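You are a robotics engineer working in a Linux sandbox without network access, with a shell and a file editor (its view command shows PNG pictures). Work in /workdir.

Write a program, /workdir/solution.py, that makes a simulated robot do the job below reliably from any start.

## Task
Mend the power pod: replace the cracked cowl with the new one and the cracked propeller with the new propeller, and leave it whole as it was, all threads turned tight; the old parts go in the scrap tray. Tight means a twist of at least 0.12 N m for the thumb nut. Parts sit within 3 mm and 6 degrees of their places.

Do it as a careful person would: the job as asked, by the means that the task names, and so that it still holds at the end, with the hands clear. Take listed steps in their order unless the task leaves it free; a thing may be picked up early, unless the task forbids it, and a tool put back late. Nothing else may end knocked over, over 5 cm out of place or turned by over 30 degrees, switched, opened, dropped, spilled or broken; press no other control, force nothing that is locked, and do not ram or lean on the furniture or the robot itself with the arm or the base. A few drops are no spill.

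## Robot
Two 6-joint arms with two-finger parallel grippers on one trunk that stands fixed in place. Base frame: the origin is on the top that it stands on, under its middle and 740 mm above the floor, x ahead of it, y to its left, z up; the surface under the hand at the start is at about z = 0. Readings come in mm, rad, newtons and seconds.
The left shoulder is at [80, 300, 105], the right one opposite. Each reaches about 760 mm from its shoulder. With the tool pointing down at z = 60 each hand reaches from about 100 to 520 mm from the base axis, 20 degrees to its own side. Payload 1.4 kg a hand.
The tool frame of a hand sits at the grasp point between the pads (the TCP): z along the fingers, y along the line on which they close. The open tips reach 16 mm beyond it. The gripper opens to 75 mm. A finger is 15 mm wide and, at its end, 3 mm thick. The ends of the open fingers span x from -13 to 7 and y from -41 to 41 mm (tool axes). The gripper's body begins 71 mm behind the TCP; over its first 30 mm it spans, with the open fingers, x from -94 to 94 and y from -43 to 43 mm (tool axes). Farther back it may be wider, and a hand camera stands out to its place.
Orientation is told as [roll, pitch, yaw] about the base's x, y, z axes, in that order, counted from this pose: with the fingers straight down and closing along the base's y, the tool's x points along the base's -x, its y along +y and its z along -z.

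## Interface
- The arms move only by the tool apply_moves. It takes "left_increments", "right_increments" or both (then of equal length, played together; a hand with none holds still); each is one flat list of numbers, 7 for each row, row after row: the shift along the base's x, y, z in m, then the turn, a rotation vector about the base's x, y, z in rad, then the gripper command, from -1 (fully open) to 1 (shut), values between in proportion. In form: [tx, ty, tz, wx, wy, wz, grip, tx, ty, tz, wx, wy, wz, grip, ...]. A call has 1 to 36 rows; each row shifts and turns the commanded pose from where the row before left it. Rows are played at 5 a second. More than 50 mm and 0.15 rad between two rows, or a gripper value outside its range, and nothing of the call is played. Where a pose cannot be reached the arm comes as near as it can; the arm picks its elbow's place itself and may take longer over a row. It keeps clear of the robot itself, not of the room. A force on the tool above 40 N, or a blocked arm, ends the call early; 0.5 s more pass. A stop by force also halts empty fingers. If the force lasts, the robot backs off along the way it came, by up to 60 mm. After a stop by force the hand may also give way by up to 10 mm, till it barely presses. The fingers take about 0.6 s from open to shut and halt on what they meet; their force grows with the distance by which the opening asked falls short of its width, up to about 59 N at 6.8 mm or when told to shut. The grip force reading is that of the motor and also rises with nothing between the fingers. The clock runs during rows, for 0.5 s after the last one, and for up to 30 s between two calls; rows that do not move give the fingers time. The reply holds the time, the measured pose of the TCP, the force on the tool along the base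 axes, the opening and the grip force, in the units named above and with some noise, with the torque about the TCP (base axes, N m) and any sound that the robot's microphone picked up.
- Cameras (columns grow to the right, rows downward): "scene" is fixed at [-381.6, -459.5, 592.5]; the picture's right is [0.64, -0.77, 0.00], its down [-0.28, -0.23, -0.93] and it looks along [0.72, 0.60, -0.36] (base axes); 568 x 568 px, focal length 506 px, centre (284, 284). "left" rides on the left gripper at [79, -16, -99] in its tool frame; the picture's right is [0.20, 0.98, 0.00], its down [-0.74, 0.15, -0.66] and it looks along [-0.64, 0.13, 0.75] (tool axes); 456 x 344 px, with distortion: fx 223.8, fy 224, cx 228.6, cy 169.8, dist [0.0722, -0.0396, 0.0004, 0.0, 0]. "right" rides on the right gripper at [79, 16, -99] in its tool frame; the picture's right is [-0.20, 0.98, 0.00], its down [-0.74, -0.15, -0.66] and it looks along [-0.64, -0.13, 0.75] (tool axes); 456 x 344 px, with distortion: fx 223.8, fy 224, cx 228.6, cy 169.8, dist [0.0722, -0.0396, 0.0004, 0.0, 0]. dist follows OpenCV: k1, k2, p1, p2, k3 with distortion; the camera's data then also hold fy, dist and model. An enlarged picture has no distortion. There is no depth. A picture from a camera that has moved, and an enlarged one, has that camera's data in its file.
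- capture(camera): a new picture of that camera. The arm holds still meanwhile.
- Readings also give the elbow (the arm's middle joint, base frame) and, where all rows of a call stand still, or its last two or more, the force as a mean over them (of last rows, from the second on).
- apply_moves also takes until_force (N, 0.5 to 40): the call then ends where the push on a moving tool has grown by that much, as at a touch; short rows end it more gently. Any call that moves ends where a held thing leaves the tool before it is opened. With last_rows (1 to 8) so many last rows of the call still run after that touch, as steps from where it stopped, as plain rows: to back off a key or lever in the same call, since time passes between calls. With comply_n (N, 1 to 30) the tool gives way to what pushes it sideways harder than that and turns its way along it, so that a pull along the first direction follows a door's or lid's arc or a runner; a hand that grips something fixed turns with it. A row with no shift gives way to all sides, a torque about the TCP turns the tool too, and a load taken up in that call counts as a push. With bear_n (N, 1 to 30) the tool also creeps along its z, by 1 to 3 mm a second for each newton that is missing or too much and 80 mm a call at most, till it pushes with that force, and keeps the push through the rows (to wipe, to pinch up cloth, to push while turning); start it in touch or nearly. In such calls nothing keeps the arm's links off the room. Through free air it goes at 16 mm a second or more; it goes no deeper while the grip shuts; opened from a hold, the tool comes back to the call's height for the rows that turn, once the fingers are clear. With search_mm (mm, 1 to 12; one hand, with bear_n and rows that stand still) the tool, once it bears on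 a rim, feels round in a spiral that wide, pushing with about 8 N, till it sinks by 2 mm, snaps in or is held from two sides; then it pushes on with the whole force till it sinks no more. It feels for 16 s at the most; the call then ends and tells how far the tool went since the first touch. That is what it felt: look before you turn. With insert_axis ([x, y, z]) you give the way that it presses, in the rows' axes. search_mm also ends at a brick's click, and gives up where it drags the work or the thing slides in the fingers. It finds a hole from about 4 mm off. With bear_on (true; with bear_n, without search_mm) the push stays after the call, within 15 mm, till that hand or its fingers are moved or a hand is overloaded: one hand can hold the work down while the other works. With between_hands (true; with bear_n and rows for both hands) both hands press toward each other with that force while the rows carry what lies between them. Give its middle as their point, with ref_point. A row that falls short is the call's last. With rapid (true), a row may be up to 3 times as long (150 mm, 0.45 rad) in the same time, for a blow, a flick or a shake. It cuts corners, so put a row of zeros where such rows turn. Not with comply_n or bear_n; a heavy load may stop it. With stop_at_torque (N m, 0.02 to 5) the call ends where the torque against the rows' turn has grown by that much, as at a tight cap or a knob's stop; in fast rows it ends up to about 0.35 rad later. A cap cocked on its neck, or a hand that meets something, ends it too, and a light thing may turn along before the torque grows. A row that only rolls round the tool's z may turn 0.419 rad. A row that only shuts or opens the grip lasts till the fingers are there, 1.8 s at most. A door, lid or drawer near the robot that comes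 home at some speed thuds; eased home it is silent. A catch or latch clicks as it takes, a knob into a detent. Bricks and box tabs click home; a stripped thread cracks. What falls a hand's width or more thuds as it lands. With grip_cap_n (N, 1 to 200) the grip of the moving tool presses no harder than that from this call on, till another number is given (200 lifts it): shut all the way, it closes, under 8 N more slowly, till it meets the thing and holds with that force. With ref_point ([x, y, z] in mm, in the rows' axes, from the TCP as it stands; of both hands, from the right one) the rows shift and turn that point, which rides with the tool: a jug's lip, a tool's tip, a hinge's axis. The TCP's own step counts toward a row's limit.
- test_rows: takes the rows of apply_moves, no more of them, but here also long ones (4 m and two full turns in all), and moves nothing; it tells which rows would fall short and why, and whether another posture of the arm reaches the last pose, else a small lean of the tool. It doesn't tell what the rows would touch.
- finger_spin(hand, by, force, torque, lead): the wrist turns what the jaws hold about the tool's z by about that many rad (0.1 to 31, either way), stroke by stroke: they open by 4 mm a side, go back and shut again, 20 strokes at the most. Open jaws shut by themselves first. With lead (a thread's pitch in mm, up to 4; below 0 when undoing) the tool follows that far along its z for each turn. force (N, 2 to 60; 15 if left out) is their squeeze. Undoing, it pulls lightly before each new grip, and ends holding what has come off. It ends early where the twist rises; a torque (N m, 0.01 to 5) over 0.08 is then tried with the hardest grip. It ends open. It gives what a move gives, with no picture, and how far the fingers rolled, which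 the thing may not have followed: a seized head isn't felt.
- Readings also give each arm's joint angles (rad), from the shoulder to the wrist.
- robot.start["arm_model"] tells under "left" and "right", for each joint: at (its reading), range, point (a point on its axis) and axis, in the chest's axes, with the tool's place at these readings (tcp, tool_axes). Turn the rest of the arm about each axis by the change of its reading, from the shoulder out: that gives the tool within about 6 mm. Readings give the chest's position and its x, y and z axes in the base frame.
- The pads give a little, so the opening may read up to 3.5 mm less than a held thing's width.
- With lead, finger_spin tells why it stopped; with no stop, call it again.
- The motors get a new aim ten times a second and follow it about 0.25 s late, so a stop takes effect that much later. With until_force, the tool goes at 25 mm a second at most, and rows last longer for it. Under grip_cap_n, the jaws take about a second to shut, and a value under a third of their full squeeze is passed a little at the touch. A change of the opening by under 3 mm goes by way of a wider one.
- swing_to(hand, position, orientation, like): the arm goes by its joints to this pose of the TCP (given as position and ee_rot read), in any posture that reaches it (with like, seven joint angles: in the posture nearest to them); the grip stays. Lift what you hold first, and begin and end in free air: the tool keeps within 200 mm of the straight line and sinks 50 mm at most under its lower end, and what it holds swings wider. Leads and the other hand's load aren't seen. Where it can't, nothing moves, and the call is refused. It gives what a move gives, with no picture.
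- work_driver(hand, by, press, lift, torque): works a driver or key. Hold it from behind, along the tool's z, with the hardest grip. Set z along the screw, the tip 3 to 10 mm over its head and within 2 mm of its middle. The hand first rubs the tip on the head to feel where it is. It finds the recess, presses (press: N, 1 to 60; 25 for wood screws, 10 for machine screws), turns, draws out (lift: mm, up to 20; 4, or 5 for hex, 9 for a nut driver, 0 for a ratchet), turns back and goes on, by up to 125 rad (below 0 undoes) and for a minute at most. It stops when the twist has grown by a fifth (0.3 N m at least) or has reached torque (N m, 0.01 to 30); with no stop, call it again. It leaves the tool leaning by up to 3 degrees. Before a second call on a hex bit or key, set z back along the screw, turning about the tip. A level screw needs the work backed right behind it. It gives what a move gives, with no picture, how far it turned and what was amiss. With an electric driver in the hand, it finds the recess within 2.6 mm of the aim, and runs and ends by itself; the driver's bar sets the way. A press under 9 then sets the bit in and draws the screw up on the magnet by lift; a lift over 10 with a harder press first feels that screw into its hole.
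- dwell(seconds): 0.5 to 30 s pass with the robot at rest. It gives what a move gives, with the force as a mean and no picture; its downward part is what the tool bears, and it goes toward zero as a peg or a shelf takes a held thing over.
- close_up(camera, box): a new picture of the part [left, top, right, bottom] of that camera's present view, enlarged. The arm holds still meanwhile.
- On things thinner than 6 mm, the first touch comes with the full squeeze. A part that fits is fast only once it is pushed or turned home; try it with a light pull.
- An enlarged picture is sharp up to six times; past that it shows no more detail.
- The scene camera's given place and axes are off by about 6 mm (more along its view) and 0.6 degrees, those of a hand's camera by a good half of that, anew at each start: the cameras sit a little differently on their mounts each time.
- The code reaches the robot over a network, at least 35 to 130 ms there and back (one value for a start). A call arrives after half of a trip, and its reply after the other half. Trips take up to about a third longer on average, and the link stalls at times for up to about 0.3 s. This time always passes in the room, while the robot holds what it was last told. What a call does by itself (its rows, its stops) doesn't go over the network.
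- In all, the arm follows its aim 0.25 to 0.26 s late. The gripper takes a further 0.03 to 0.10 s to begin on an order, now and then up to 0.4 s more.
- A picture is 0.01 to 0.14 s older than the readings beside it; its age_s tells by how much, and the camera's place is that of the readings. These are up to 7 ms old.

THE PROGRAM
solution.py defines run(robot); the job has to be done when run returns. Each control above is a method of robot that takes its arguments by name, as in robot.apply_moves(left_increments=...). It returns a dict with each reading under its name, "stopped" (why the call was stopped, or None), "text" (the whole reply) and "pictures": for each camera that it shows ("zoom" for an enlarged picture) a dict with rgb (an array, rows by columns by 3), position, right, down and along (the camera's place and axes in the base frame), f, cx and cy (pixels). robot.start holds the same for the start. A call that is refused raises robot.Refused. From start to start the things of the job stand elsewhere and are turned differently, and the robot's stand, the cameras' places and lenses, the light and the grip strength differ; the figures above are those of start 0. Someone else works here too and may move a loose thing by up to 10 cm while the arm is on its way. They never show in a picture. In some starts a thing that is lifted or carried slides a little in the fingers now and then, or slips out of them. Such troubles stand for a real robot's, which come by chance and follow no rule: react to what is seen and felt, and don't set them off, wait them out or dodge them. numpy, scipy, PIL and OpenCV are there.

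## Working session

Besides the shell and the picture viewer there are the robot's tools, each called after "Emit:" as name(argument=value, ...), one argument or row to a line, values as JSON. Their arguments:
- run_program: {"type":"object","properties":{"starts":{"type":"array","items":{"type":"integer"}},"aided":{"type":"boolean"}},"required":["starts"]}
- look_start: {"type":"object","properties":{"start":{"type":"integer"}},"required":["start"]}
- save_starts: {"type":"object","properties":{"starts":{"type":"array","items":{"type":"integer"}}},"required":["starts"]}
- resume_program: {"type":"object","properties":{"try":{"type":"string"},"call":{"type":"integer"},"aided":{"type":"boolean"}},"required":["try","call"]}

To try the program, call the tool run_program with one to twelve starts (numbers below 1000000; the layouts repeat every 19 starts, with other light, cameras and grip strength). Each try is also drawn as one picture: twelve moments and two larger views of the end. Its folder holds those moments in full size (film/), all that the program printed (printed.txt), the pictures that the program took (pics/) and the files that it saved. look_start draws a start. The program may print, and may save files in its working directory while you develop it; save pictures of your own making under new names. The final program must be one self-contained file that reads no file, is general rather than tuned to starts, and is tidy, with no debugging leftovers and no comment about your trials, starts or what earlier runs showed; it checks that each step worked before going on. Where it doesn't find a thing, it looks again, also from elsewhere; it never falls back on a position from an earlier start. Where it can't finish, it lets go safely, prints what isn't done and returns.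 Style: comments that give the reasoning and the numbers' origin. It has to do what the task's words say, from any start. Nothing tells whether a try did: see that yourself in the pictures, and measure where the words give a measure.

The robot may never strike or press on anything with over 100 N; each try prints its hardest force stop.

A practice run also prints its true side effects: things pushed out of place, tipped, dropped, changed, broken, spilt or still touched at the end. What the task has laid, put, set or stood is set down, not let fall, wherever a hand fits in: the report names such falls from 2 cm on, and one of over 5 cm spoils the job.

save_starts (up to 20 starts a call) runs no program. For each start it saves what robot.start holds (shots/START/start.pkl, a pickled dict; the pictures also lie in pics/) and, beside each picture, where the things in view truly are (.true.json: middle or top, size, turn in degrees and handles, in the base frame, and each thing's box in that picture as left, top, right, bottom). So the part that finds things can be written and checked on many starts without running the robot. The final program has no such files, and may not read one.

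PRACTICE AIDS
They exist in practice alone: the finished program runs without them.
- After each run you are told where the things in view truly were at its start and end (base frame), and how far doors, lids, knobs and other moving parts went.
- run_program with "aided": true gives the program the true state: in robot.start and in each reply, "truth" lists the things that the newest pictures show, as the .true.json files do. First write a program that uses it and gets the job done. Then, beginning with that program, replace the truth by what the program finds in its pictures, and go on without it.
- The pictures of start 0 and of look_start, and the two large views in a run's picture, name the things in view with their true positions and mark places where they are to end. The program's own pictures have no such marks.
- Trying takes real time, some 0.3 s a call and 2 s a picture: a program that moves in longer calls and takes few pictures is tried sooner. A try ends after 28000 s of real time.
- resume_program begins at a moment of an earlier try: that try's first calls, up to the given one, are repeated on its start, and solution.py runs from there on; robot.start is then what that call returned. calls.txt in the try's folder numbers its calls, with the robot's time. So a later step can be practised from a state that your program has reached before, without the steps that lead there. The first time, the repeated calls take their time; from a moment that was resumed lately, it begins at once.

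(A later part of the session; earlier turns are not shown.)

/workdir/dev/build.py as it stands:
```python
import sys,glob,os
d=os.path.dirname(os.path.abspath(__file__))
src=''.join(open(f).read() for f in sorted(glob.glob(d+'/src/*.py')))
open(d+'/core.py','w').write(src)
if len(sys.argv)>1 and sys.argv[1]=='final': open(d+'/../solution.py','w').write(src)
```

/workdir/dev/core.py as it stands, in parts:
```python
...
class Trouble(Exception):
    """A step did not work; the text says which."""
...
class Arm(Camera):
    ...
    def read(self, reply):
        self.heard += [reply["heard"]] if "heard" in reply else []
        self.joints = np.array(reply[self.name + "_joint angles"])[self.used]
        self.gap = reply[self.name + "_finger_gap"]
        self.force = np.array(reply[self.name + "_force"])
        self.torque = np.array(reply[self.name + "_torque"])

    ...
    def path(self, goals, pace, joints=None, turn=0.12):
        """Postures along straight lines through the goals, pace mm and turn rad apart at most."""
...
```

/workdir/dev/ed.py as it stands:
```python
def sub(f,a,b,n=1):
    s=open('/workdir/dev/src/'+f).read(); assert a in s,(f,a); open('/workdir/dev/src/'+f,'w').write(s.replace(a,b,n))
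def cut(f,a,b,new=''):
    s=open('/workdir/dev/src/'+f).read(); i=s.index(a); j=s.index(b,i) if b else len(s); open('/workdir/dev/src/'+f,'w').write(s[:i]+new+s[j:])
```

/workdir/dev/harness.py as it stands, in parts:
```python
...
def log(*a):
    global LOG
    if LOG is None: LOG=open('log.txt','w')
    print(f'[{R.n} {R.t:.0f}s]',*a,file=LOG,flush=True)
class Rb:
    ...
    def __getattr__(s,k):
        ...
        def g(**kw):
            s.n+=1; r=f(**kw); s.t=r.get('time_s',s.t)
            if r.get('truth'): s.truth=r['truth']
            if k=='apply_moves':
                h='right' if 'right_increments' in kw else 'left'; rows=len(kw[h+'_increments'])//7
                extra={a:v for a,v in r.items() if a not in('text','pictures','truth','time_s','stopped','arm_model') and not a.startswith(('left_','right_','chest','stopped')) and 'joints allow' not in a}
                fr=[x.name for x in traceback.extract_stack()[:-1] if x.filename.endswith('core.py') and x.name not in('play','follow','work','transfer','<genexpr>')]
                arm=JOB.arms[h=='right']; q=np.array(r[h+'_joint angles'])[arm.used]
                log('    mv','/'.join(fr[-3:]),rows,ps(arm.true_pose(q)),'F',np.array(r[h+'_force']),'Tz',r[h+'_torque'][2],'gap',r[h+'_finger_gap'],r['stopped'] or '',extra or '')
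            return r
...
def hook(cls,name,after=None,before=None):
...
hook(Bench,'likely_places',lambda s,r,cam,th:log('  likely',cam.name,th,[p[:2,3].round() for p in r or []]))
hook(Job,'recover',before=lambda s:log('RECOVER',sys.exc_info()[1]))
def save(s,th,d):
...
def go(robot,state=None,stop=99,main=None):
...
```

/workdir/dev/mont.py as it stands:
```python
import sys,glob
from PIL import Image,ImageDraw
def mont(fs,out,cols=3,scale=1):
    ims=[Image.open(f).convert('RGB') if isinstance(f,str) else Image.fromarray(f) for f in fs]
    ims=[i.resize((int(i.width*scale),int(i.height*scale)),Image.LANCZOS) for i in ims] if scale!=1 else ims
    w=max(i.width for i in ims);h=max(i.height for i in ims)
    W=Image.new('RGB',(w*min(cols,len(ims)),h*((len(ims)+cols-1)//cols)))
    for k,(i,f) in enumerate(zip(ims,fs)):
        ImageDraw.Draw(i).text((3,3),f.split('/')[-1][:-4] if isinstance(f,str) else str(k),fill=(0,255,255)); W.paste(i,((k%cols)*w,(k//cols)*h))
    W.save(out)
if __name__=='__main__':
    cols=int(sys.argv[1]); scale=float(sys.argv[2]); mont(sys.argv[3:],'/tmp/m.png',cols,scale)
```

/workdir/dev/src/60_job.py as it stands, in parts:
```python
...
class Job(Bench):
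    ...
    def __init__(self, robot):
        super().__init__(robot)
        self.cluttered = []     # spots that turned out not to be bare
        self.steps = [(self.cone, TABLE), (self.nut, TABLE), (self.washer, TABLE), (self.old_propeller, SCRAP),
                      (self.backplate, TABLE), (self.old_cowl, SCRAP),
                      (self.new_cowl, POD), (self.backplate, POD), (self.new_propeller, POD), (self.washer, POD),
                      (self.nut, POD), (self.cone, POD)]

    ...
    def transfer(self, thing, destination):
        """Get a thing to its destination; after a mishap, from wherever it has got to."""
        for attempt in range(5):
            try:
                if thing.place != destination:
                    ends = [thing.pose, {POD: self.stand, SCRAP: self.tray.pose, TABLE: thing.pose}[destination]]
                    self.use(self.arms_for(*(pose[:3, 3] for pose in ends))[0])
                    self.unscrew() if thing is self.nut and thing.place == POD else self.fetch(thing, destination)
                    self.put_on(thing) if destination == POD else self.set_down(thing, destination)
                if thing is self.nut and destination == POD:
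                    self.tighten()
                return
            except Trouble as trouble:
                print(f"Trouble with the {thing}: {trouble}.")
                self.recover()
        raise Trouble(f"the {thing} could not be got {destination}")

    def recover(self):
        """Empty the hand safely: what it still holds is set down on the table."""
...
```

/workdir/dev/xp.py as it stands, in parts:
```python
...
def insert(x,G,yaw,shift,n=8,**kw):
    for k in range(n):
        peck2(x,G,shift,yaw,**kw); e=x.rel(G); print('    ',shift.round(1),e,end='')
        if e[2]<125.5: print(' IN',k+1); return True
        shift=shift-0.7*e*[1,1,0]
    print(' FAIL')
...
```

View /workdir/runs/030_start5/film.png

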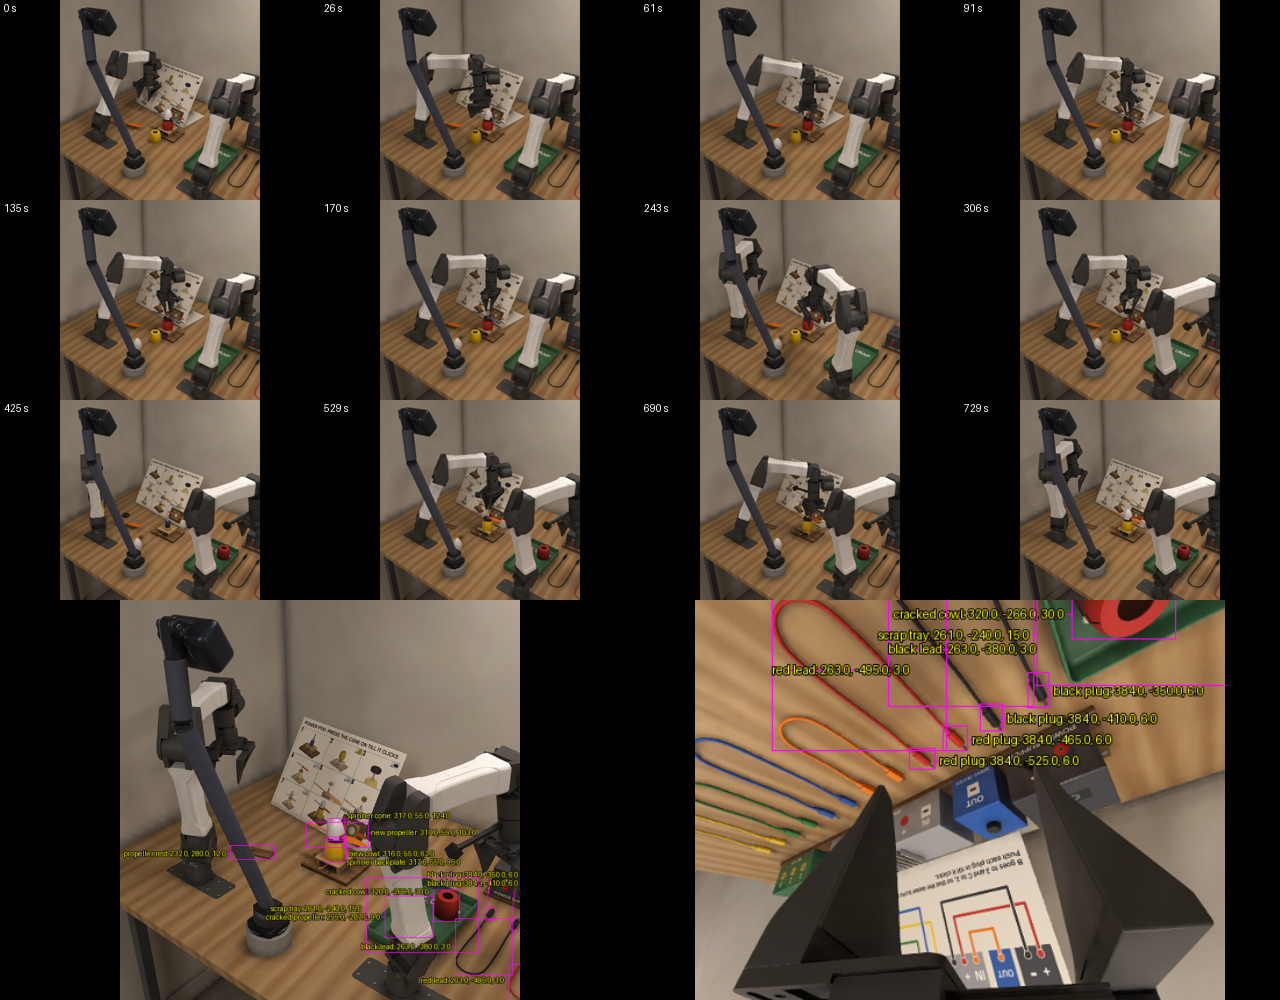

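```bash
cd /workdir; stat -c '%y %n' runs/029_start*/{state0.pkl,log.txt}; cd dev; cat > /tmp/e.py <<'E'
import sys; sys.path.insert(0,'/workdir/dev')
from ed import *
sub('60_job.py','''            try:
                if thing.place != destination:''','''            try:
                if attempt:
                    self.recover()
                if thing.place != destination:''')
sub('60_job.py','''{trouble}.")
                self.recover()
''','''{trouble}.")
''')
s=open('harness.py').read()
s=s.replace("hook(Job,'recover',before=lambda s:log('RECOVER',sys.exc_info()[1]))","""hook(Job,'recover',before=lambda s:log('RECOVER'))
def tr_init(s,*a): Exception.__init__(s,*a); log('TROUBLE',*a)
Trouble.__init__=tr_init""")
s=s.replace("            if r.get('truth'): s.truth=r['truth']\n","""            if r.get('truth'):
                s.truth=r['truth']; print(s.n,s.t,[(t['name'],t['centre'],t['yaw'],t['tilt']) for t in s.truth if 'centre' in t and 'tilt' in t and any(w in t['name'] for w in ('cowl','prop','nut','wash','spinner','tray'))],file=open('truth.txt','a'))
""")
open('harness.py','w').write(s)
E
python3 /tmp/e.py; python3 build.py; cat > ../solution.py <<'E'
import sys; sys.path.insert(0,'/workdir/dev')
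import harness
def run(robot):
    harness.go(robot)
E
```

```text
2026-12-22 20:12:56.587337814 +0000 runs/029_start0/state0.pkl
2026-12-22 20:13:03.679338113 +0000 runs/029_start5/state0.pkl
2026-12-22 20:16:30.699346845 +0000 runs/029_start0/log.txt
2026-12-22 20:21:45.147360108 +0000 runs/029_start5/log.txt
```

Emit:
run_program(
  starts=[0,2,3,11],
  aided=true,
)

```text
start 0: the program ran to its end; ended at 709 s after 441 calls; force stops 0; side effects: none; picture: runs/031_start0/film.png
truly, at the start (base frame, mm): new cowl middle [375.0, 544.0, 26.0], turned -18.0 degrees; spinner backplate middle [367.0, 305.0, 95.0], turned -90.0 degrees; new propeller middle [254.0, 390.0, 20.0], turned -63.0 degrees; spinner cone middle [367.0, 305.0, 124.0], turned -90.0 degrees; cracked cowl middle [367.0, 305.0, 62.0], turned -90.0 degrees; cracked propeller middle [367.0, 305.0, 103.0], turned -90.0 degrees; scrap top [460.0, 107.0, 4.0], turned -91.0 degrees; red plug middle [434.0, -275.0, 6.0], turned -90.0 degrees; orange plug middle [430.0, -330.0, 6.0], turned -90.0 degrees; red plug middle [434.0, -215.0, 6.0], turned -90.0 degrees; red lead middle [313.0, -245.0, 3.0]; black plug middle [434.0, -160.0, 6.0], turned -90.0 degrees; propeller rest middle [254.0, 390.0, 12.0], turned -63.0 degrees; black lead middle [313.0, -130.0, 3.0]; scrap tray middle [460.0, 107.0, 15.0], turned -91.0 degrees; black plug middle [434.0, -100.0, 6.0], turned -90.0 degrees
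truly, at the end (base frame, mm): new cowl middle [367.0, 304.0, 62.0], turned -55.0 degrees; spinner backplate middle [367.0, 305.0, 95.0], turned -90.0 degrees; new propeller middle [367.0, 305.0, 103.0], turned -90.0 degrees; thick washer middle [367.0, 304.0, 111.0], turned -90.0 degrees; thumb nut middle [367.0, 305.0, 119.0], turned -138.0 degrees; spinner cone middle [367.0, 305.0, 124.0], turned -89.0 degrees; cracked cowl middle [396.0, 91.0, 30.0], turned -123.0 degrees; cracked propeller middle [463.0, 147.0, 9.0], turned 178.0 degrees; scrap top [460.0, 106.0, 4.0], turned -91.0 degrees; red plug middle [434.0, -275.0, 6.0], turned -90.0 degrees; orange plug middle [430.0, -330.0, 6.0], turned -90.0 degrees; red plug middle [434.0, -215.0, 6.0], turned -90.0 degrees; red lead middle [313.0, -245.0, 3.0]; black plug middle [434.0, -160.0, 6.0], turned -90.0 degrees; propeller rest middle [253.0, 390.0, 12.0], turned -63.0 degrees; black lead middle [313.0, -130.0, 3.0]
The cone is on the table.
The thumb nut is on the table.
The washer is on the table.
The cracked propeller is in the scrap tray.
The backplate is on the table.
The cracked cowl is in the scrap tray.
The new cowl is on the pod.
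The backplate is on the pod.
The new propeller is on the pod.
The washer is on the pod.
The thumb nut is on the pod.
The cone is on the pod.

start 2: the program ran to its end; ended at 611 s after 369 calls; force stops 0; side effects: none; picture: runs/031_start2/film.png
truly, at the start (base frame, mm): new cowl middle [313.0, 605.0, 26.0], turned -71.0 degrees; spinner backplate middle [367.0, 305.0, 95.0], turned -90.0 degrees; new propeller middle [430.0, 502.0, 20.0], turned -90.0 degrees; spinner cone middle [367.0, 305.0, 124.0], turned -90.0 degrees; cracked cowl middle [367.0, 305.0, 62.0], turned -90.0 degrees; cracked propeller middle [367.0, 305.0, 103.0], turned -90.0 degrees; scrap top [373.0, 104.0, 4.0], turned -97.0 degrees; red plug middle [434.0, -275.0, 6.0], turned -90.0 degrees; orange plug middle [430.0, -330.0, 6.0], turned -90.0 degrees; red plug middle [434.0, -215.0, 6.0], turned -90.0 degrees; red lead middle [313.0, -245.0, 3.0]; black plug middle [434.0, -160.0, 6.0], turned -90.0 degrees; black lead middle [313.0, -130.0, 3.0]; scrap tray middle [373.0, 104.0, 15.0], turned -97.0 degrees; black plug middle [434.0, -100.0, 6.0], turned -90.0 degrees; propeller rest middle [430.0, 502.0, 12.0], turned -90.0 degrees
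truly, at the end (base frame, mm): new cowl middle [367.0, 305.0, 62.0], turned -42.0 degrees; spinner backplate middle [367.0, 305.0, 95.0], turned -89.0 degrees; new propeller middle [367.0, 305.0, 103.0], turned -89.0 degrees; thick washer middle [367.0, 305.0, 111.0], turned -90.0 degrees; thumb nut middle [367.0, 305.0, 119.0], turned 145.0 degrees; spinner cone middle [367.0, 305.0, 124.0], turned -91.0 degrees; cracked cowl middle [306.0, 100.0, 30.0], turned -130.0 degrees; cracked propeller middle [375.0, 141.0, 9.0], turned 172.0 degrees; scrap top [373.0, 104.0, 4.0], turned -97.0 degrees; red plug middle [434.0, -275.0, 6.0], turned -90.0 degrees; orange plug middle [430.0, -330.0, 6.0], turned -90.0 degrees; red plug middle [434.0, -215.0, 6.0], turned -90.0 degrees; red lead middle [313.0, -245.0, 3.0]; black plug middle [434.0, -160.0, 6.0], turned -90.0 degrees; black lead middle [313.0, -130.0, 3.0]; black plug middle [434.0, -100.0, 6.0], turned -90.0 degrees
The cone is on the table.
The thumb nut is on the table.
The washer is on the table.
The cracked propeller is in the scrap tray.
The backplate is on the table.
The cracked cowl is in the scrap tray.
The new cowl is on the pod.
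The backplate is on the pod.
The new propeller is on the pod.
The washer is on the pod.
The thumb nut is on the pod.
The cone is on the pod.

start 3: the program ran to its end; ended at 579 s after 350 calls; force stops 0; side effects: none; picture: runs/031_start3/film.png
truly, at the start (base frame, mm): new cowl middle [409.0, 413.0, 26.0], turned -55.0 degrees; spinner backplate middle [367.0, 305.0, 95.0], turned -90.0 degrees; new propeller middle [357.0, 554.0, 20.0], turned -128.0 degrees; spinner cone middle [367.0, 305.0, 124.0], turned -90.0 degrees; cracked cowl middle [367.0, 305.0, 62.0], turned -90.0 degrees; cracked propeller middle [367.0, 305.0, 103.0], turned -90.0 degrees; scrap top [402.0, 112.0, 4.0], turned -113.0 degrees; red plug middle [434.0, -275.0, 6.0], turned -90.0 degrees; orange plug middle [430.0, -330.0, 6.0], turned -90.0 degrees; red plug middle [434.0, -215.0, 6.0], turned -90.0 degrees; red lead middle [313.0, -245.0, 3.0]; black plug middle [434.0, -160.0, 6.0], turned -90.0 degrees; scrap tray middle [402.0, 112.0, 15.0], turned -113.0 degrees; black lead middle [313.0, -130.0, 3.0]; black plug middle [434.0, -100.0, 6.0], turned -90.0 degrees; leaflet middle [624.0, 468.0, 133.0], turned -89.0 degrees
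truly, at the end (base frame, mm): new cowl middle [367.0, 305.0, 62.0], turned -76.0 degrees; spinner backplate middle [367.0, 305.0, 95.0], turned -91.0 degrees; new propeller middle [367.0, 304.0, 103.0], turned -90.0 degrees; thick washer middle [367.0, 305.0, 111.0], turned -68.0 degrees; thumb nut middle [367.0, 305.0, 119.0], turned -150.0 degrees; spinner cone middle [367.0, 305.0, 124.0], turned -90.0 degrees; cracked cowl middle [329.0, 123.0, 30.0], turned -124.0 degrees; cracked propeller middle [414.0, 149.0, 9.0], turned 157.0 degrees; red plug middle [434.0, -275.0, 6.0], turned -90.0 degrees; orange plug middle [430.0, -330.0, 6.0], turned -90.0 degrees; red plug middle [434.0, -215.0, 6.0], turned -90.0 degrees; red lead middle [313.0, -245.0, 3.0]; black plug middle [434.0, -160.0, 6.0], turned -90.0 degrees; black lead middle [313.0, -130.0, 3.0]; black plug middle [434.0, -100.0, 6.0], turned -90.0 degrees; propeller rest middle [356.0, 554.0, 12.0], turned -128.0 degrees
The cone is on the table.
The thumb nut is on the table.
The washer is on the table.
The cracked propeller is in the scrap tray.
The backplate is on the table.
The cracked cowl is in the scrap tray.
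The new cowl is on the pod.
The backplate is on the pod.
The new propeller is on the pod.
The washer is on the pod.
The thumb nut is on the pod.
The cone is on the pod.

start 11: the program ran to its end; ended at 743 s after 573 calls; force stops 0; side effects: pp cone is still touched; picture: runs/031_start11/film.png
truly, at the start (base frame, mm): new cowl middle [421.0, 177.0, 26.0], turned 29.0 degrees; spinner backplate middle [317.0, 55.0, 95.0], turned -90.0 degrees; new propeller middle [169.0, 185.0, 20.0], turned -82.0 degrees; spinner cone middle [317.0, 55.0, 124.0], turned -90.0 degrees; cracked cowl middle [317.0, 55.0, 62.0], turned -90.0 degrees; cracked propeller middle [317.0, 55.0, 103.0], turned -90.0 degrees; scrap top [412.0, -228.0, 4.0], turned -87.0 degrees; black plug middle [384.0, -350.0, 6.0], turned -90.0 degrees; scrap tray middle [412.0, -228.0, 15.0], turned -87.0 degrees; black plug middle [384.0, -410.0, 6.0], turned -90.0 degrees; black lead middle [263.0, -380.0, 3.0]; red plug middle [384.0, -465.0, 6.0], turned -90.0 degrees; red plug middle [384.0, -525.0, 6.0], turned -90.0 degrees; leaflet middle [616.0, 135.0, 133.0], turned -90.0 degrees; red lead middle [263.0, -495.0, 3.0]; propeller rest middle [169.0, 185.0, 12.0], turned -82.0 degrees
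truly, at the end (base frame, mm): new cowl middle [317.0, 55.0, 62.0], turned 4.0 degrees; spinner backplate middle [318.0, 55.0, 95.0], turned -90.0 degrees; new propeller middle [317.0, 55.0, 103.0], turned -89.0 degrees; thick washer middle [317.0, 56.0, 111.0], turned -110.0 degrees; thumb nut middle [317.0, 55.0, 119.0], turned -154.0 degrees; spinner cone middle [310.0, 57.0, 126.0], turned -90.0 degrees; cracked cowl middle [347.0, -205.0, 30.0], turned -126.0 degrees; cracked propeller middle [412.0, -268.0, 9.0], turned -178.0 degrees; scrap top [412.0, -227.0, 4.0], turned -87.0 degrees; black lead middle [263.0, -380.0, 3.0]; red lead middle [263.0, -495.0, 3.0]; propeller rest middle [169.0, 185.0, 12.0], turned -82.0 degrees; black plug middle [384.0, -410.0, 6.0], turned -90.0 degrees; black plug middle [384.0, -350.0, 6.0], turned -90.0 degrees; red plug middle [384.0, -465.0, 6.0], turned -90.0 degrees; red plug middle [384.0, -525.0, 6.0], turned -90.0 degrees
The cone is on the table.
Trouble with the thumb nut: the left hand does not reach [321.  54. 145.].
The thumb nut is on the table.
The washer is on the table.
The cracked propeller is in the scrap tray.
The backplate is on the table.
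The cracked cowl is in the scrap tray.
The new cowl is on the pod.
The backplate is on the pod.
The new propeller is on the pod.
The washer is on the pod.
The thumb nut is on the pod.
Trouble with the cone: the cone does not go home.
Trouble with the cone: the cone does not go home.
Trouble with the cone: the cone cannot be made out in the fingers.
Trouble with the cone: the left hand does not reach [314.  56. 170.].
Trouble with the cone: the cone does not go home.
Stopped: the cone could not be got on the pod
```

```bash
cd /workdir; for s in 0 2 3 11; do echo == $s; grep -n "TROUBLE\|STROKE\|CAL\|END\|stopped" runs/031_start$s/log.txt | cut -c1-170; done; grep -n -B12 -A8 "TROUBLE the left hand does not reach \[321" runs/031_start11/log.txt | cut -c1-190; sed -n '/STEP 11/,$p' runs/031_start11/log.txt | cut -c1-190 | head -50
```

```text
== 0
17:[15 20s] CAL left [-0.  -0.5 -0.2 -8.  -0.2  3.9] [ 0.  -0.  -1.1] [366. 305.   0.] [0.  0.  0.3]
53:[41 45s] STROKE [64. 16.]
331:[298 484s] STROKE [64. 12.]
402:[369 653s]     mv tighten 22 [364.1 306.5 134.3] [  0.  -12.6 -52.4] F [ 0.7  0.8 -0.1] Tz -0.13 gap 20.0 stopped in row 21 (left hand): the torque grew by the amount
416:[383 669s]     mv tighten 22 [365.1 303.7 134. ] [  0.1 -11.9  64.6] F [-0.5 -0.6 -0.3] Tz -0.04 gap 19.0 stopped in row 2 (left hand): the torque grew by the amount 
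445:[441 708s] END real 922
== 2
17:[15 20s] CAL left [ 0.  -0.2 -1.3  3.8  1.9 -1.6] [ 0.  -0.   0.9] [366.9 302.8   0. ] [ 0.   0.  -0.1]
59:[48 55s] STROKE [100.   0.]
332:[281 462s] STROKE [100.   0.]
379:[328 566s]     mv tighten 33 [367.3 301.3 132.6] [  0.   -1.2 -49.4] F [4.2 0.8 2.1] Tz -0.16 gap 18.8 stopped in row 25 (left hand): the torque grew by the amount as
413:[369 611s] END real 801
== 3
17:[15 20s] CAL left [ 0.  -0.5 -0.8  5.6  1.1  0.7] [ 0.  -0.   2.6] [367.1 306.2   0. ] [ 0.  0. -0.]
61:[47 49s] STROKE [100.   0.]
329:[273 428s] STROKE [100.   0.]
376:[320 536s]     mv tighten 33 [367.9 303.6 132.8] [ -0.9  -1.  -52.9] F [-3.7  0.8  0.3] Tz -0.15 gap 20.3 stopped in row 26 (left hand): the torque grew by the amount
410:[350 579s] END real 767
== 11
17:[15 19s] CAL left [-0.  -0.2 -1.   1.1  1.5 -1.9] [ 0.  -0.  -0.3] [320.7  54.4   0. ] [ 0.   0.  -0.1]
59:[45 47s] STROKE [100.   0.]
99:[84 140s] TROUBLE the left hand does not reach [321.  54. 145.]
147:[126 194s] CAL right [-0.6  0.3 -0.7  3.8 -0.3  5.6] [ 0.9 -1.8  1. ] [320.7  54.4   0. ] [ 0.   0.  -0.1]
335:[291 442s] STROKE [100.   0.]
382:[338 552s]     mv tighten 33 [319.7  51.4 133.5] [ -0.5  -1.7 -88.8] F [-1.1  2.3  0.5] Tz -0.08 gap 19.5 stopped in row 24 (left hand): the torque grew by the amount
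412:[370 597s] TROUBLE the cone does not go home
446:[398 645s] TROUBLE the cone does not go home
451:[403 650s] TROUBLE the cone cannot be made out in the fingers
486:[495 688s] TROUBLE the left hand does not reach [314.  56. 170.]
526:[573 743s] TROUBLE the cone does not go home
527:[573 743s] TROUBLE the cone could not be got on the pod
529:[573 743s] END real 1035
87-[73 117s]     mv unscrew 11 [320.9  53.6 136.5] [   0.    -0.1 -142.9] F [ 2.1 -2.3  1.3] Tz 0.06 gap 37.2  
88-[74 118s]     mv unscrew/move/push 2 [321.1  54.4 137. ] [   0.1   -0.1 -143.5] F [ 0.5 -1.4  0.4] Tz 0.02 gap 37.2  
89-[75 121s]     mv unscrew 12 [319.5  53.6 135.8] [ 0.5  0.2 55.9] F [ 1.7 -1.   0. ] Tz -0.06 gap 19.3  
90-[76 123s]     mv unscrew/push 3 [318.7  54.2 136.4] [ 0.9  0.2 55.9] F [-3.8  0.8 -1.5] Tz 0.03 gap 19.3  
91-[77 126s]     mv unscrew 11 [320.8  55.8 137.8] [  -0.1   -0.3 -143.5] F [-4.6  3.2 -2.9] Tz 0.11 gap 37.4  
92-[78 127s]     mv unscrew/move/push 2 [320.3  54.2 138. ] [   0.     0.1 -143.7] F [ 0.1 -0.2  0.1] Tz -0.03 gap 37.4  
93-[79 130s]     mv unscrew 12 [319.6  53.4 137.7] [ 0.6  0.4 55.7] F [ 5.2 -3.2  3.1] Tz -0.09 gap 20.7  
94-[80 131s]     mv unscrew/push 3 [319.1  54.1 138.1] [ 0.9  0.3 55.9] F [-3.   2.3 -2.1] Tz -0.04 gap 20.7  
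95-[81 135s]     mv unscrew 11 [320.6  53.5 137.8] [   0.2    0.3 -143.3] F [ 2.6 -3.6  2.1] Tz 0.07 gap 37.4  
96-[82 136s]     mv unscrew/move/push 2 [320.9  54.  138.2] [   0.2   -0.  -143.5] F [ 1.3 -1.8  0.8] Tz 0.0 gap 37.4  
97-[83 139s]     mv unscrew 12 [319.8  54.2 137.4] [ 0.7 -0.  55.9] F [ 0.2 -0.5  0.2] Tz -0.05 gap 19.3  
98-[84 140s]     mv unscrew/push 3 [319.4  54.5 143.9] [ 0.7 -0.  55.9] F [-4.1  2.2 -2.6] Tz -0.03 gap 19.3  
99:[84 140s] TROUBLE the left hand does not reach [321.  54. 145.]
100-[84 140s] RECOVER
101-[85 141s]     mv recover/push 3 [319.3  53.7 150.9] [-1.2  0.  55.4] F [ 2.9 -2.9  2.3] Tz -0.03 gap 19.3  
102-[87 144s]     mv recover/set_down/travel 12 [244.  203.  135.9] [ 0.2  0.5 12. ] F [0.7 0.3 0.2] Tz 0.03 gap 19.3  
103-[88 144s]   bare True (array([245.4, 201.5,   0. ]), np.float64(32.55))
104-[89 144s]   fit 20 hold 0.61/56 [245.8 203.6 118. ] [ -0.2  -0.2 -44. ] d [ 0.9  0.2 -0.6]
105-[89 144s]    grasp [-1.2 -0.  17.3] [-0.  -0.6 56.1] room [245.4 203.5 118.6] [ -0.2  -0.2 -44. ] TRUE [244.0, 205.0] z[119.0, 130.0] yaw -104.0 tilt 1
106-[90 147s]     mv set_down/move/push 9 [244.2 200.   27.7] [ 0.3  0.1 12. ] F [0.8 1.3 1.1] Tz 0.01 gap 19.3  
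107-[91 148s]     mv set_down/touch_down/push 5 [244.3 199.9  16.6] [ 0.3  0.1 12.1] F [-0.3 -0.1  5.7] Tz -0.02 gap 19.3  
[346 562s] STEP 11 cone on the pod real 746
[353 562s] PLAN cone on the pod [309.  238.   27.3] [  0.  -8. -14.]
[354 566s]     mv fetch/travel 15 [311.2 238.9  78.2] [  0.3  -8.4 -14.3] F [-0.4  0.4  1. ] Tz 0.01 gap 62.4  
[355 566s]   fit 64 ex left cone 0.99/67 [309.9 237.4   0.5] [ 0.4 -0.3 28.5] d [-0.5 -0.3  1.7]
[355 566s]    -> [309.9 237.4   0.5] [ 0.   0.  28.5] TRUE [307.0, 239.0] z[0.0, 50.0] yaw -61.0 tilt 0
[356 568s]     mv fetch/move/push 7 [306.1 237.9  35.8] [ -0.1  -8.  -13.9] F [-0.2 -0.7  0.9] Tz 0.0 gap 62.4  
[357 569s]     mv fetch/move/push 3 [308.9 237.3  28.5] [ -0.1  -8.1 -13.9] F [0.1 0.3 0.6] Tz -0.01 gap 62.4  
[358 571s]     mv fetch/grip 1 [309.8 237.   28.3] [  0.1  -8.3 -14.2] F [0.4 1.  1.3] Tz 0.01 gap 42.1  
[359 573s]     mv fetch/lift/push 9 [310.4 236.2  70.6] [ -0.1  -8.  -14.2] F [ 0.  -0.6 -1.2] Tz 0.01 gap 42.1  
[360 577s]     mv put_on/travel 15 [320.   55.  173.6] [ -0.1  -8.9 -42.7] F [-1.9  1.  -1.2] Tz 0.0 gap 42.1  
[361 577s]   fit 65 hold 0.58/44 [325.5  50.9 134.7] [-1.2  7.9 -4.6] d [  8.1  -6.5 -11.4]
[361 577s]    grasp [-0.6 -0.2 38.7] [ -4.5  14.7 -39.2] room [325.5  50.9 134.7] [-1.2  7.9 -4.6] TRUE [319.0, 56.0] z[144.0, 195.0] yaw -90.0 tilt 1
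[362 577s]   fit 66 pod 0.77/211 [320.6  54.1  -0.1] [ 0.  -0.  -0.1] d [-0.  -0.3 -0.1]
[363 579s]     mv find_shaft/move/push 4 [310.9  56.9 168. ] [  6.  -13.4 -39.6] F [-0.2  2.6 -2.1] Tz -0.06 gap 42.1  
[364 580s]     mv put_on/find_shaft/push 2 [309.7  58.6 167.6] [  5.8 -14.1 -39.5] F [ 0.8 -1.7  1.2] Tz 0.0 gap 42.1  
[365 584s]     mv find_shaft/press/push 18 [309.8  58.3 158.8] [  5.9 -15.  -39.8] F [ 0.6 -0.7  0.6] Tz -0.05 gap 42.0  
[366 586s]     mv put_on/push 6 [309.5  57.6 141.8] [  5.9 -14.6 -39.7] F [ 1.2 -0.9 -0.5] Tz 0.02 gap 42.0  
[367 587s]     mv put_on/press/push 4 [312.3  55.3 131.2] [  5.9 -15.2 -39.7] F [ 1.9 -2.   1.9] Tz -0.04 gap 42.0  
[368 590s]     mv put_on/press/push 13 [312.3  55.5 129.7] [  5.9 -16.2 -39.7] F [ 2.3 -1.   3.7] Tz 0.01 gap 42.0  
[369 594s]     mv put_on/press/push 13 [312.   54.8 129.6] [  5.8 -16.5 -39.7] F [ 1.  -1.2  3.8] Tz -0.02 gap 42.0  
[370 597s]     mv put_on/press/push 13 [312.6  55.2 129. ] [  5.8 -16.7 -39.6] F [ 1.8 -2.   5.9] Tz 0.01 gap 42.0  
[370 597s] TROUBLE the cone does not go home
[370 597s] RECOVER
[371 599s]     mv recover/push 10 [311.   55.8 169.8] [  6.  -17.2 -39.7] F [-3.4  5.5 -5.4] Tz -0.08 gap 42.0  
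[373 602s]     mv recover/set_down/travel 10 [171.4  77.5 152.2] [  6.1 -13.9 -63.9] F [ 0.9 -1.5  1. ] Tz 0.03 gap 42.0  
[374 602s]   bare True (array([178. ,  68.4,   0. ]), np.float64(45.1))
[375 602s]   fit 67 hold 0.45/34 [178.5  75.2 115.2] [ 10.2  12.  -25.1] d [ 3.5 -5.2  1.7]
[375 602s]    grasp [ 3.7  0.7 37.3] [-14.4  26.6 -39.5] room [178.5  75.2 115.2] [ 10.2  12.  -25.1] TRUE [168.0, 80.0] z[119.0, 176.0] yaw -109.0 tilt 9
[376 605s]     mv set_down/move/push 9 [165.3  78.5  46.2] [  5.4 -29.8 -63. ] F [ 0.  -1.   0.9] Tz -0.03 gap 42.0  
[377 606s]     mv set_down/touch_down/push 5 [165.   78.1  36.6] [  5.4 -30.  -63.1] F [-1.   0.5  5.4] Tz -0.03 gap 42.0  
[378 608s]     mv set_down/release/push 3 [164.3  78.1  36.8] [  5.4 -30.  -63.3] F [ 0.7 -0.5  0.4] Tz 0.0 gap 42.0  
[379 609s]     mv set_down/release/grip 1 [163.   76.8  37. ] [  5.5 -30.3 -63.7] F [0.4 0.  0.3] Tz 0.02 gap 56.9  
[380 610s]     mv release/move/push 6 [164.8  76.6  81.6] [  5.4 -30.1 -63.2] F [-0.9  1.3 -1.9] Tz 0.01 gap 56.9  
[381 610s]   fit 68 ex left cone 0.77/55 [181.7  66.4   2.3] [  0.2   0.  149.9] d [ 6.8  0.1 -0.6]
[381 610s]    -> [181.7  66.4   2.3] [  0.    0.  -30.1] TRUE [176.0, 73.0] z[0.0, 50.0] yaw -120.0 tilt 0
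[381 610s] PLAN cone on the pod [181.   67.7  30.7] [  0.   -8.  -62.5]
[382 615s]     mv fetch/travel 15 [180.8  67.1  83.4] [  0.1  -8.4 -62.1] F [ 0.2 -0.5  0.7] Tz 0.02 gap 61.9  
[383 615s]   fit 69 ex left cone 0.92/61 [181.2  67.9   2. ] [ -0.   -0.1 -29.3] d [-0.5  1.5 -0.2]
[383 615s]    -> [181.2  67.9   2. ] [  0.    0.  -29.3] TRUE [176.0, 73.0] z[0.0, 50.0] yaw -120.0 tilt 0
[384 617s]     mv fetch/move/push 7 [180.4  71.1  36.5] [  0.1  -8.  -62.1] F [-0.3  0.1  1.7] Tz 0.03 gap 61.9  
[385 618s]     mv fetch/move/push 3 [180.5  69.2  30.3] [ -0.1  -7.9 -61.7] F [-0.9  1.5  0. ] Tz 0.03 gap 61.9  
[386 620s]     mv fetch/grip 1 [180.3  69.   29.8] [ -0.2  -7.8 -61.7] F [-0.2  0.2  0.8] Tz 0.01 gap 43.3  
[387 622s]     mv fetch/lift/push 9 [180.3  68.5  72.7] [ -0.4  -7.3 -61.5] F [-0.8 -0.1 -0.7] Tz 0.03 gap 43.3  
[388 626s]     mv put_on/travel 13 [317.8  54.4 171.8] [ -0.5  -7.9 -32.7] F [-4.6  3.6 -4. ] Tz -0.07 gap 43.3  
[389 626s]   fit 70 hold 0.62/47 [320.9  53.7 135. ] [ 6.4 14.8  2.5] d [ 8.4 -3.9 -9.7]
[389 626s]    grasp [ 2.3  1.1 36.7] [-11.7  20.9 -36.9] room [320.9  53.7 135. ] [ 6.4 14.8  2.5] TRUE [317.0, 54.0] z[142.0, 193.0] yaw -91.0 tilt 1
[390 626s]   fit 71 pod 0.81/219 [321.2  55.4   0.5] [ 0.2  0.1 -0. ] d [0.5 1.  0.5]
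[391 628s]     mv find_shaft/move/push 4 [309.7  59.  165.3] [  2.9 -23.1 -35.1] F [ 1.  -0.5  0.6] Tz 0.01 gap 43.3  
[392 628s]     mv put_on/find_shaft/push 2 [307.9  59.9 165.5] [  2.9 -23.5 -35.5] F [ 1.3 -1.6  1.5] Tz 0.01 gap 43.3  
[393 633s]     mv find_shaft/press/push 18 [308.   59.7 157.1] [  3.  -24.3 -35.9] F [-0.6  1.  -0.1] Tz -0.03 gap 43.3  
```

```bash
cd /workdir; grep -h "fit.*hold" runs/031_start*/log.txt | head -0; for s in 0 2 3 11; do grep -A1 "fit.*hold" runs/031_start$s/log.txt | grep -v "^--" | paste - - | sed -E 's/\[[0-9]+ [0-9]+s\] +//g; s/grasp.*room/ ROOM/' | cut -c1-210; echo; done; python3 dev/mont.py 3 1.25 runs/031_start11/fits/{064,065,070}.jpg runs/030_start5/fits/011.jpg $(for s in 0 2; do n=$(grep "fit.*hold" runs/031_start$s/log.txt | tail -1 | awk '{print $4}'); printf "runs/031_start$s/fits/%03d.jpg " $n; done)
```

```text
fit 15 hold 0.62/42 [232.2 233.7 119.9] [ -0.9  -0.7 -22.4] d [ 0.6 -0.1 -0.2]	 ROOM [232.2 233.7 119.9] [ -0.9  -0.7 -22.4] TRUE [233.0, 234.0] z[118.0, 170.0] yaw -112.0 tilt 1
fit 18 hold 0.74/70 [275.2 151.7 115. ] [ -0.4  -0.7 -99.9] d [ 2.5 -1.1 -1.5]	 ROOM [273.5 152.5 116.5] [ -0.4  -0.7 -99.9] TRUE [274.0, 154.0] z[114.0, 126.0] yaw -173.0 tilt 1
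fit 21 hold 0.89/82 [196.8 141.3 117.5] [  0.2  -0.4 -50. ] d [ 0.7 -0.4 -0.2]	 ROOM [196.7 141.4 117.7] [  0.2  -0.4 -50. ] TRUE [197.0, 143.0] z[115.0, 121.0] yaw -140.0 tilt 0
fit 26 hold 0.87/102 [462.6 138.9 121.7] [  2.5  -0.4 -92.1] d [-0.7  0.9 -1.2]	 ROOM [462.6 138.9 121.7] [  2.5  -0.4 -92.1] TRUE [459.0, 143.0] z[114.0, 132.0] yaw 177.0 tilt 3
fit 29 hold 0.84/86 [150.  546.5 114.8] [ 0.3 -0.4 69.7] d [-0.2  0.4 -1.1]	 ROOM [149.8 545.3 115.9] [ 0.3 -0.4 69.7] TRUE [149.0, 544.0] z[114.0, 122.0] yaw -20.0 tilt 0
fit 35 hold 0.80/114 [394.   89.1 119.9] [ -0.5  -0.1 -32.9] d [-0.2 -0.6  0.7]	 ROOM [394.   89.1 119.9] [ -0.5  -0.1 -32.9] TRUE [395.0, 91.0] z[117.0, 168.0] yaw -123.0 tilt 0
fit 38 hold 0.90/127 [364.7 306.6 145.1] [  0.5  -0.1 -72.9] d [-0.6 -0.1 -0.5]	 ROOM [364.7 306.6 145.1] [  0.5  -0.1 -72.9] TRUE [366.0, 307.0] z[144.0, 196.0] yaw -55.0 tilt 1
fit 41 hold 0.75/77 [363.6 307.1 144.3] [ 0.6 -0.9 -0.3] d [-0.9  0.5 -1.2]	 ROOM [362.3 306.8 145.5] [ 0.6 -0.9 -0.3] TRUE [364.0, 307.0] z[143.0, 153.0] yaw -90.0 tilt 1
fit 44 hold 0.75/90 [365.  304.4 141.5] [-1.   0.6 60.9] d [ 1.2 -0.5 -1.7]	 ROOM [365.  304.4 141.5] [-1.   0.6 60.9] TRUE [366.0, 305.0] z[141.0, 152.0] yaw -29.0 tilt 1
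fit 47 hold 0.76/71 [366.9 305.7 142.8] [ 0.2 -1.9  0.9] d [ 1.6  0.1 -1.3]	 ROOM [365.5 305.4 144. ] [ 0.2 -1.9  0.9] TRUE [367.0, 304.0] z[142.0, 149.0] yaw -89.0 tilt 1
fit 50 hold 0.60/57 [366.5 303.3 144.1] [ -0.1  -1.3 -63.6] d [ 0.2 -0.4 -0.6]	 ROOM [365.8 303.2 144.7] [ -0.1  -1.3 -63.6] TRUE [369.0, 303.0] z[142.0, 154.0] yaw -137.0 tilt 1
fit 54 hold 0.69/47 [367.3 304.2 143.8] [-1.  -0.8 -0.1] d [1.1 0.  0. ]	 ROOM [367.3 304.2 143.8] [-1.  -0.8 -0.1] TRUE [368.0, 303.0] z[143.0, 194.0] yaw -90.0 tilt 1

fit 14 hold 0.67/57 [233.7 367.3 117. ] [ -0.2  -0.6 -39.8] d [1.6 0.3 0.6]	 ROOM [233.7 367.3 117. ] [ -0.2  -0.6 -39.8] TRUE [233.0, 370.0] z[115.0, 167.0] yaw -130.0 tilt 1
fit 17 hold 0.66/62 [244.4 276.1 118. ] [  -2.    -3.1 -147.4] d [ 2.4 -3.2 -0.6]	 ROOM [244.2 276.2 118.3] [  -2.    -3.1 -147.4] TRUE [242.0, 280.0] z[118.0, 129.0] yaw 156.0 tilt 0
fit 20 hold 0.82/73 [272.3 449.8 114.4] [ 0.  -0.5 34.6] d [ 1.3  0.8 -0.2]	 ROOM [272.2 449.6 114.6] [ 0.  -0.5 34.6] TRUE [274.0, 453.0] z[113.0, 119.0] yaw -56.0 tilt 0
fit 25 hold 0.82/102 [381.6 134.3 117.6] [ -0.9  -0.3 -98.4] d [ 1.5 -0.2 -0.5]	 ROOM [381.6 134.3 117.6] [ -0.9  -0.3 -98.4] TRUE [376.0, 136.0] z[114.0, 126.0] yaw 171.0 tilt 1
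fit 28 hold 0.92/86 [190.2 493.6 114.7] [-0.2  0.4 55.5] d [ 0.6  0.4 -0.2]	 ROOM [190.1 493.5 114.9] [-0.2  0.4 55.5] TRUE [194.0, 498.0] z[112.0, 122.0] yaw -34.0 tilt 1
fit 35 hold 0.85/115 [307.7  92.8 119.4] [  0.2   0.6 -40.8] d [ 0.8 -0.4  0.5]	 ROOM [307.7  92.8 119.4] [  0.2   0.6 -40.8] TRUE [306.0, 96.0] z[116.0, 168.0] yaw -131.0 tilt 1
fit 38 hold 0.73/102 [364.  302.8 142.2] [-0.7  0.2 15.2] d [-0.6  1.  -0.3]	 ROOM [364.  302.8 142.2] [-0.7  0.2 15.2] TRUE [368.0, 306.0] z[142.0, 194.0] yaw -41.0 tilt 1
fit 41 hold 0.84/78 [368.6 303.6 142.8] [ 0.3 -0.3 -0.3] d [ 1.9  0.4 -1.1]	 ROOM [367.8 303.5 143.9] [ 0.3 -0.3 -0.3] TRUE [367.0, 305.0] z[142.0, 151.0] yaw -90.0 tilt 1
fit 44 hold 0.78/91 [365.3 304.5 144.5] [ 1.   0.7 -0.4] d [-1.5  1.3 -0.1]	 ROOM [365.3 304.5 144.5] [ 1.   0.7 -0.4] TRUE [367.0, 308.0] z[144.0, 153.0] yaw -90.0 tilt 0
fit 46 hold 0.79/92 [365.9 301.3 132.4] [ 0.9  1.1 -0.2] d [-1.7 -0.7 -0.3]	 ROOM [365.9 301.3 132.4] [ 0.9  1.1 -0.2] TRUE [365.0, 303.0] z[131.0, 141.0] yaw -90.0 tilt 1
fit 49 hold 0.93/84 [368.3 303.1 145.4] [ 0.5 -0.9  0.2] d [ 0.7  0.3 -0.1]	 ROOM [368.2 303.1 145.5] [ 0.5 -0.9  0.2] TRUE [366.0, 304.0] z[144.0, 151.0] yaw -90.0 tilt 1
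fit 52 hold 0.69/63 [369.4 302.  142.6] [   0.4    1.8 -159.7] d [-2.5  0.5 -2.7]	 ROOM [368.1 301.8 144.4] [   0.4    1.8 -159.7] TRUE [368.0, 303.0] z[144.0, 155.0] yaw 146.0 tilt 1
fit 56 hold 0.74/66 [368.6 303.7 142.3] [-1.1 -1.4  0.3] d [ 0.1  0.1 -0.9]	 ROOM [368.6 303.7 142.3] [-1.1 -1.4  0.3] TRUE [372.0, 307.0] z[146.0, 197.0] yaw -90.0 tilt 1

fit 17 hold 0.68/45 [232.5 369.4 117.6] [-0.3  0.4 19.9] d [1.  0.8 0.9]	 ROOM [232.5 369.4 117.6] [-0.3  0.4 19.9] TRUE [232.0, 370.0] z[118.0, 168.0] yaw -70.0 tilt 0
fit 20 hold 0.61/58 [244.  277.1 120.1] [  1.    0.3 -88.4] d [1.6 0.7 0.4]	 ROOM [244.3 277.3 119.6] [  1.    0.3 -88.4] TRUE [243.0, 276.0] z[121.0, 132.0] yaw -146.0 tilt 1
fit 23 hold 0.95/87 [246.5 202.6 114.7] [ 0.3 -0.6 -8.9] d [1.1 0.2 0.3]	 ROOM [246.7 202.6 114.4] [ 0.3 -0.6 -8.9] TRUE [245.0, 201.0] z[113.0, 119.0] yaw -99.0 tilt 0
fit 28 hold 0.88/103 [414.4 145.6 116.4] [  -0.9    0.1 -113.6] d [-0.3  1.1 -0.5]	 ROOM [414.4 145.6 116.4] [  -0.9    0.1 -113.6] TRUE [413.0, 145.0] z[110.0, 124.0] yaw 156.0 tilt 1
fit 31 hold 0.87/89 [198.  458.9 117.3] [ 0.1 -0.4 47.7] d [0.1 0.8 1.2]	 ROOM [198.4 459.7 116.2] [ 0.1 -0.4 47.7] TRUE [197.0, 460.0] z[117.0, 125.0] yaw -43.0 tilt 1
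fit 40 hold 0.84/120 [331.7 120.3 114.8] [  0.    0.7 -35.3] d [0.4 0.1 0.5]	 ROOM [331.7 120.3 114.8] [  0.    0.7 -35.3] TRUE [331.0, 117.0] z[111.0, 163.0] yaw -125.0 tilt 1
fit 45 hold 0.84/119 [372.1 306.  145.7] [-0.1 -0.3 94.3] d [0.9 0.4 1.1]	 ROOM [372.1 306.  145.7] [-0.1 -0.3 94.3] TRUE [374.0, 305.0] z[145.0, 197.0] yaw -75.0 tilt 1
fit 48 hold 0.80/82 [364.5 307.2 143.5] [ 0.7 -0.   0.4] d [ 0.3  0.7 -1.7]	 ROOM [363.2 306.9 145.2] [ 0.7 -0.   0.4] TRUE [364.0, 305.0] z[143.0, 152.0] yaw -90.0 tilt 1
fit 51 hold 0.80/93 [371.  304.6 145.8] [ 1.2  1.1 -0.3] d [ 1.3  1.  -0.1]	 ROOM [371.  304.6 145.8] [ 1.2  1.1 -0.3] TRUE [370.0, 305.0] z[146.0, 155.0] yaw -90.0 tilt 0
fit 54 hold 0.91/84 [367.3 306.4 141.1] [-0.5 -1.8 20.5] d [ 1.7  0.2 -0.9]	 ROOM [366.6 306.3 142. ] [-0.5 -1.8 20.5] TRUE [368.0, 304.0] z[140.0, 146.0] yaw -68.0 tilt 1
fit 57 hold 0.67/62 [368.7 306.8 142.2] [  1.9   0.2 -99.2] d [ 1.4  0.6 -2.3]	 ROOM [367.1 306.4 144.4] [  1.9   0.2 -99.2] TRUE [368.0, 305.0] z[143.0, 155.0] yaw -157.0 tilt 0
fit 61 hold 0.72/46 [368.6 307.3 143. ] [-0.6 -0.4 -0.1] d [ 0.7  0.1 -0.2]	 ROOM [368.6 307.3 143. ] [-0.6 -0.4 -0.1] TRUE [370.0, 306.0] z[142.0, 193.0] yaw -90.0 tilt 0

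fit 17 hold 0.62/45 [312.7 238.9 114.4] [ 1.4  0.4 30.2] d [ 0.3 -0.1  1. ]	 ROOM [312.7 238.9 114.4] [ 1.4  0.4 30.2] TRUE [311.0, 239.0] z[115.0, 165.0] yaw -61.0 tilt 1
fit 20 hold 0.61/56 [245.8 203.6 118. ] [ -0.2  -0.2 -44. ] d [ 0.9  0.2 -0.6]	 ROOM [245.4 203.5 118.6] [ -0.2  -0.2 -44. ] TRUE [244.0, 205.0] z[119.0, 130.0] yaw -104.0 tilt 1
fit 23 hold 0.86/78 [292.1 329.8 114. ] [ 0.2 -0.8 50.3] d [1.4 0.2 0. ]	 ROOM [292.2 329.8 114. ] [ 0.2 -0.8 50.3] TRUE [291.0, 331.0] z[114.0, 120.0] yaw -39.0 tilt 1
fit 35 hold 0.84/102 [ 415.9 -270.   119.8] [ -0.6   0.  -87.2] d [ 1.7 -0.3  0.7]	 ROOM [ 415.9 -270.   119.8] [ -0.6   0.  -87.2] TRUE [412.0, -267.0] z[117.0, 128.0] yaw -177.0 tilt 1
fit 38 hold 0.91/86 [123.8 129.6 115.7] [ 0.5 -0.5 -7. ] d [ 0.8 -0.7  0.1]	 ROOM [123.8 129.5 115.6] [ 0.5 -0.5 -7. ] TRUE [120.0, 133.0] z[113.0, 122.0] yaw -97.0 tilt 1
fit 44 hold 0.78/111 [ 349.4 -207.4  119.3] [ -0.1   1.  -35.6] d [ 0.5 -0.5  0.9]	 ROOM [ 349.4 -207.4  119.3] [ -0.1   1.  -35.6] TRUE [346.0, -206.0] z[118.0, 170.0] yaw -125.0 tilt 1
fit 47 hold 0.81/113 [323.5  54.  145.2] [  0.6  -0.1 -50.7] d [ 1.1 -0.5  0.1]	 ROOM [323.5  54.  145.2] [  0.6  -0.1 -50.7] TRUE [321.0, 55.0] z[144.0, 196.0] yaw 5.0 tilt 1
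fit 50 hold 0.81/77 [321.4  54.1 142.7] [-0.7 -0.6 -0.1] d [ 1.7 -0.6 -1. ]	 ROOM [320.6  54.6 143.7] [-0.7 -0.6 -0.1] TRUE [317.0, 54.0] z[142.0, 151.0] yaw -90.0 tilt 1
fit 53 hold 0.78/94 [321.7  53.8 143.5] [-0.4  0.8  0.1] d [ 0.5 -2.2 -1. ]	 ROOM [321.7  53.8 143.5] [-0.4  0.8  0.1] TRUE [318.0, 56.0] z[144.0, 153.0] yaw -90.0 tilt 0
fit 58 hold 0.84/77 [321.4  55.4 143.7] [-2.2 -0.8 55.8] d [ 0.5  0.3 -0.8]	 ROOM [320.8  55.8 144.5] [-2.2 -0.8 55.8] TRUE [319.0, 57.0] z[143.0, 150.0] yaw -110.0 tilt 2
fit 61 hold 0.64/59 [320.9  55.4 145. ] [  0.9  -0.3 -98.9] d [ 0.9 -0.5 -0.6]	 ROOM [320.4  55.8 145.6] [  0.9  -0.3 -98.9] TRUE [317.0, 57.0] z[145.0, 156.0] yaw -157.0 tilt 1
fit 65 hold 0.58/44 [325.5  50.9 134.7] [-1.2  7.9 -4.6] d [  8.1  -6.5 -11.4]	 ROOM [325.5  50.9 134.7] [-1.2  7.9 -4.6] TRUE [319.0, 56.0] z[144.0, 195.0] yaw -90.0 tilt 1
fit 67 hold 0.45/34 [178.5  75.2 115.2] [ 10.2  12.  -25.1] d [ 3.5 -5.2  1.7]	 ROOM [178.5  75.2 115.2] [ 10.2  12.  -25.1] TRUE [168.0, 80.0] z[119.0, 176.0] yaw -109.0 tilt 9
fit 70 hold 0.62/47 [320.9  53.7 135. ] [ 6.4 14.8  2.5] d [ 8.4 -3.9 -9.7]	 ROOM [320.9  53.7 135. ] [ 6.4 14.8  2.5] TRUE [317.0, 54.0] z[142.0, 193.0] yaw -91.0 tilt 1
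fit 72 hold 0.37/26 [178.1  68.9 114.5] [  1.9  10.5 -32.2] d [ 1.5 -3.9 -0.2]	 ROOM [178.8  68.3 116. ] [ -0.    0.2 -28.4] TRUE [169.0, 79.0] z[115.0, 179.0] yaw -121.0 tilt 14
fit 73 hold 0.42/30 [179.8  63.9 113.1] [ -5.1  -7.1 -32.3] d [ 1.1 -0.6 -3.3]	 ROOM [179.8  63.9 113.1] [ -5.1  -7.1 -32.3] TRUE [167.0, 80.0] z[113.0, 177.0] yaw -122.0 tilt 15
fit 78 hold 0.54/39 [327.5  49.  134.1] [-5.9 -5.4 -1.1] d [  5.6  -1.1 -10.4]	 ROOM [327.5  49.  134.1] [-5.9 -5.4 -1.1] TRUE [317.0, 54.0] z[143.0, 194.0] yaw -90.0 tilt 1
fit 80 hold 0.41/28 [179.2  70.6 115. ] [ -2.8   2.8 -24.5] d [-0.9  0.8 -0.3]	 ROOM [179.2  70.6 115. ] [ -2.8   2.8 -24.5] TRUE [173.0, 74.0] z[121.0, 179.0] yaw -113.0 tilt 7
fit 84 hold 0.58/44 [324.5  50.7 133.8] [ 2.7 10.1 -0.2] d [  6.3  -4.  -10.6]	 ROOM [324.5  50.7 133.8] [ 2.7 10.1 -0.2] TRUE [320.0, 53.0] z[142.0, 193.0] yaw -90.0 tilt 1
```

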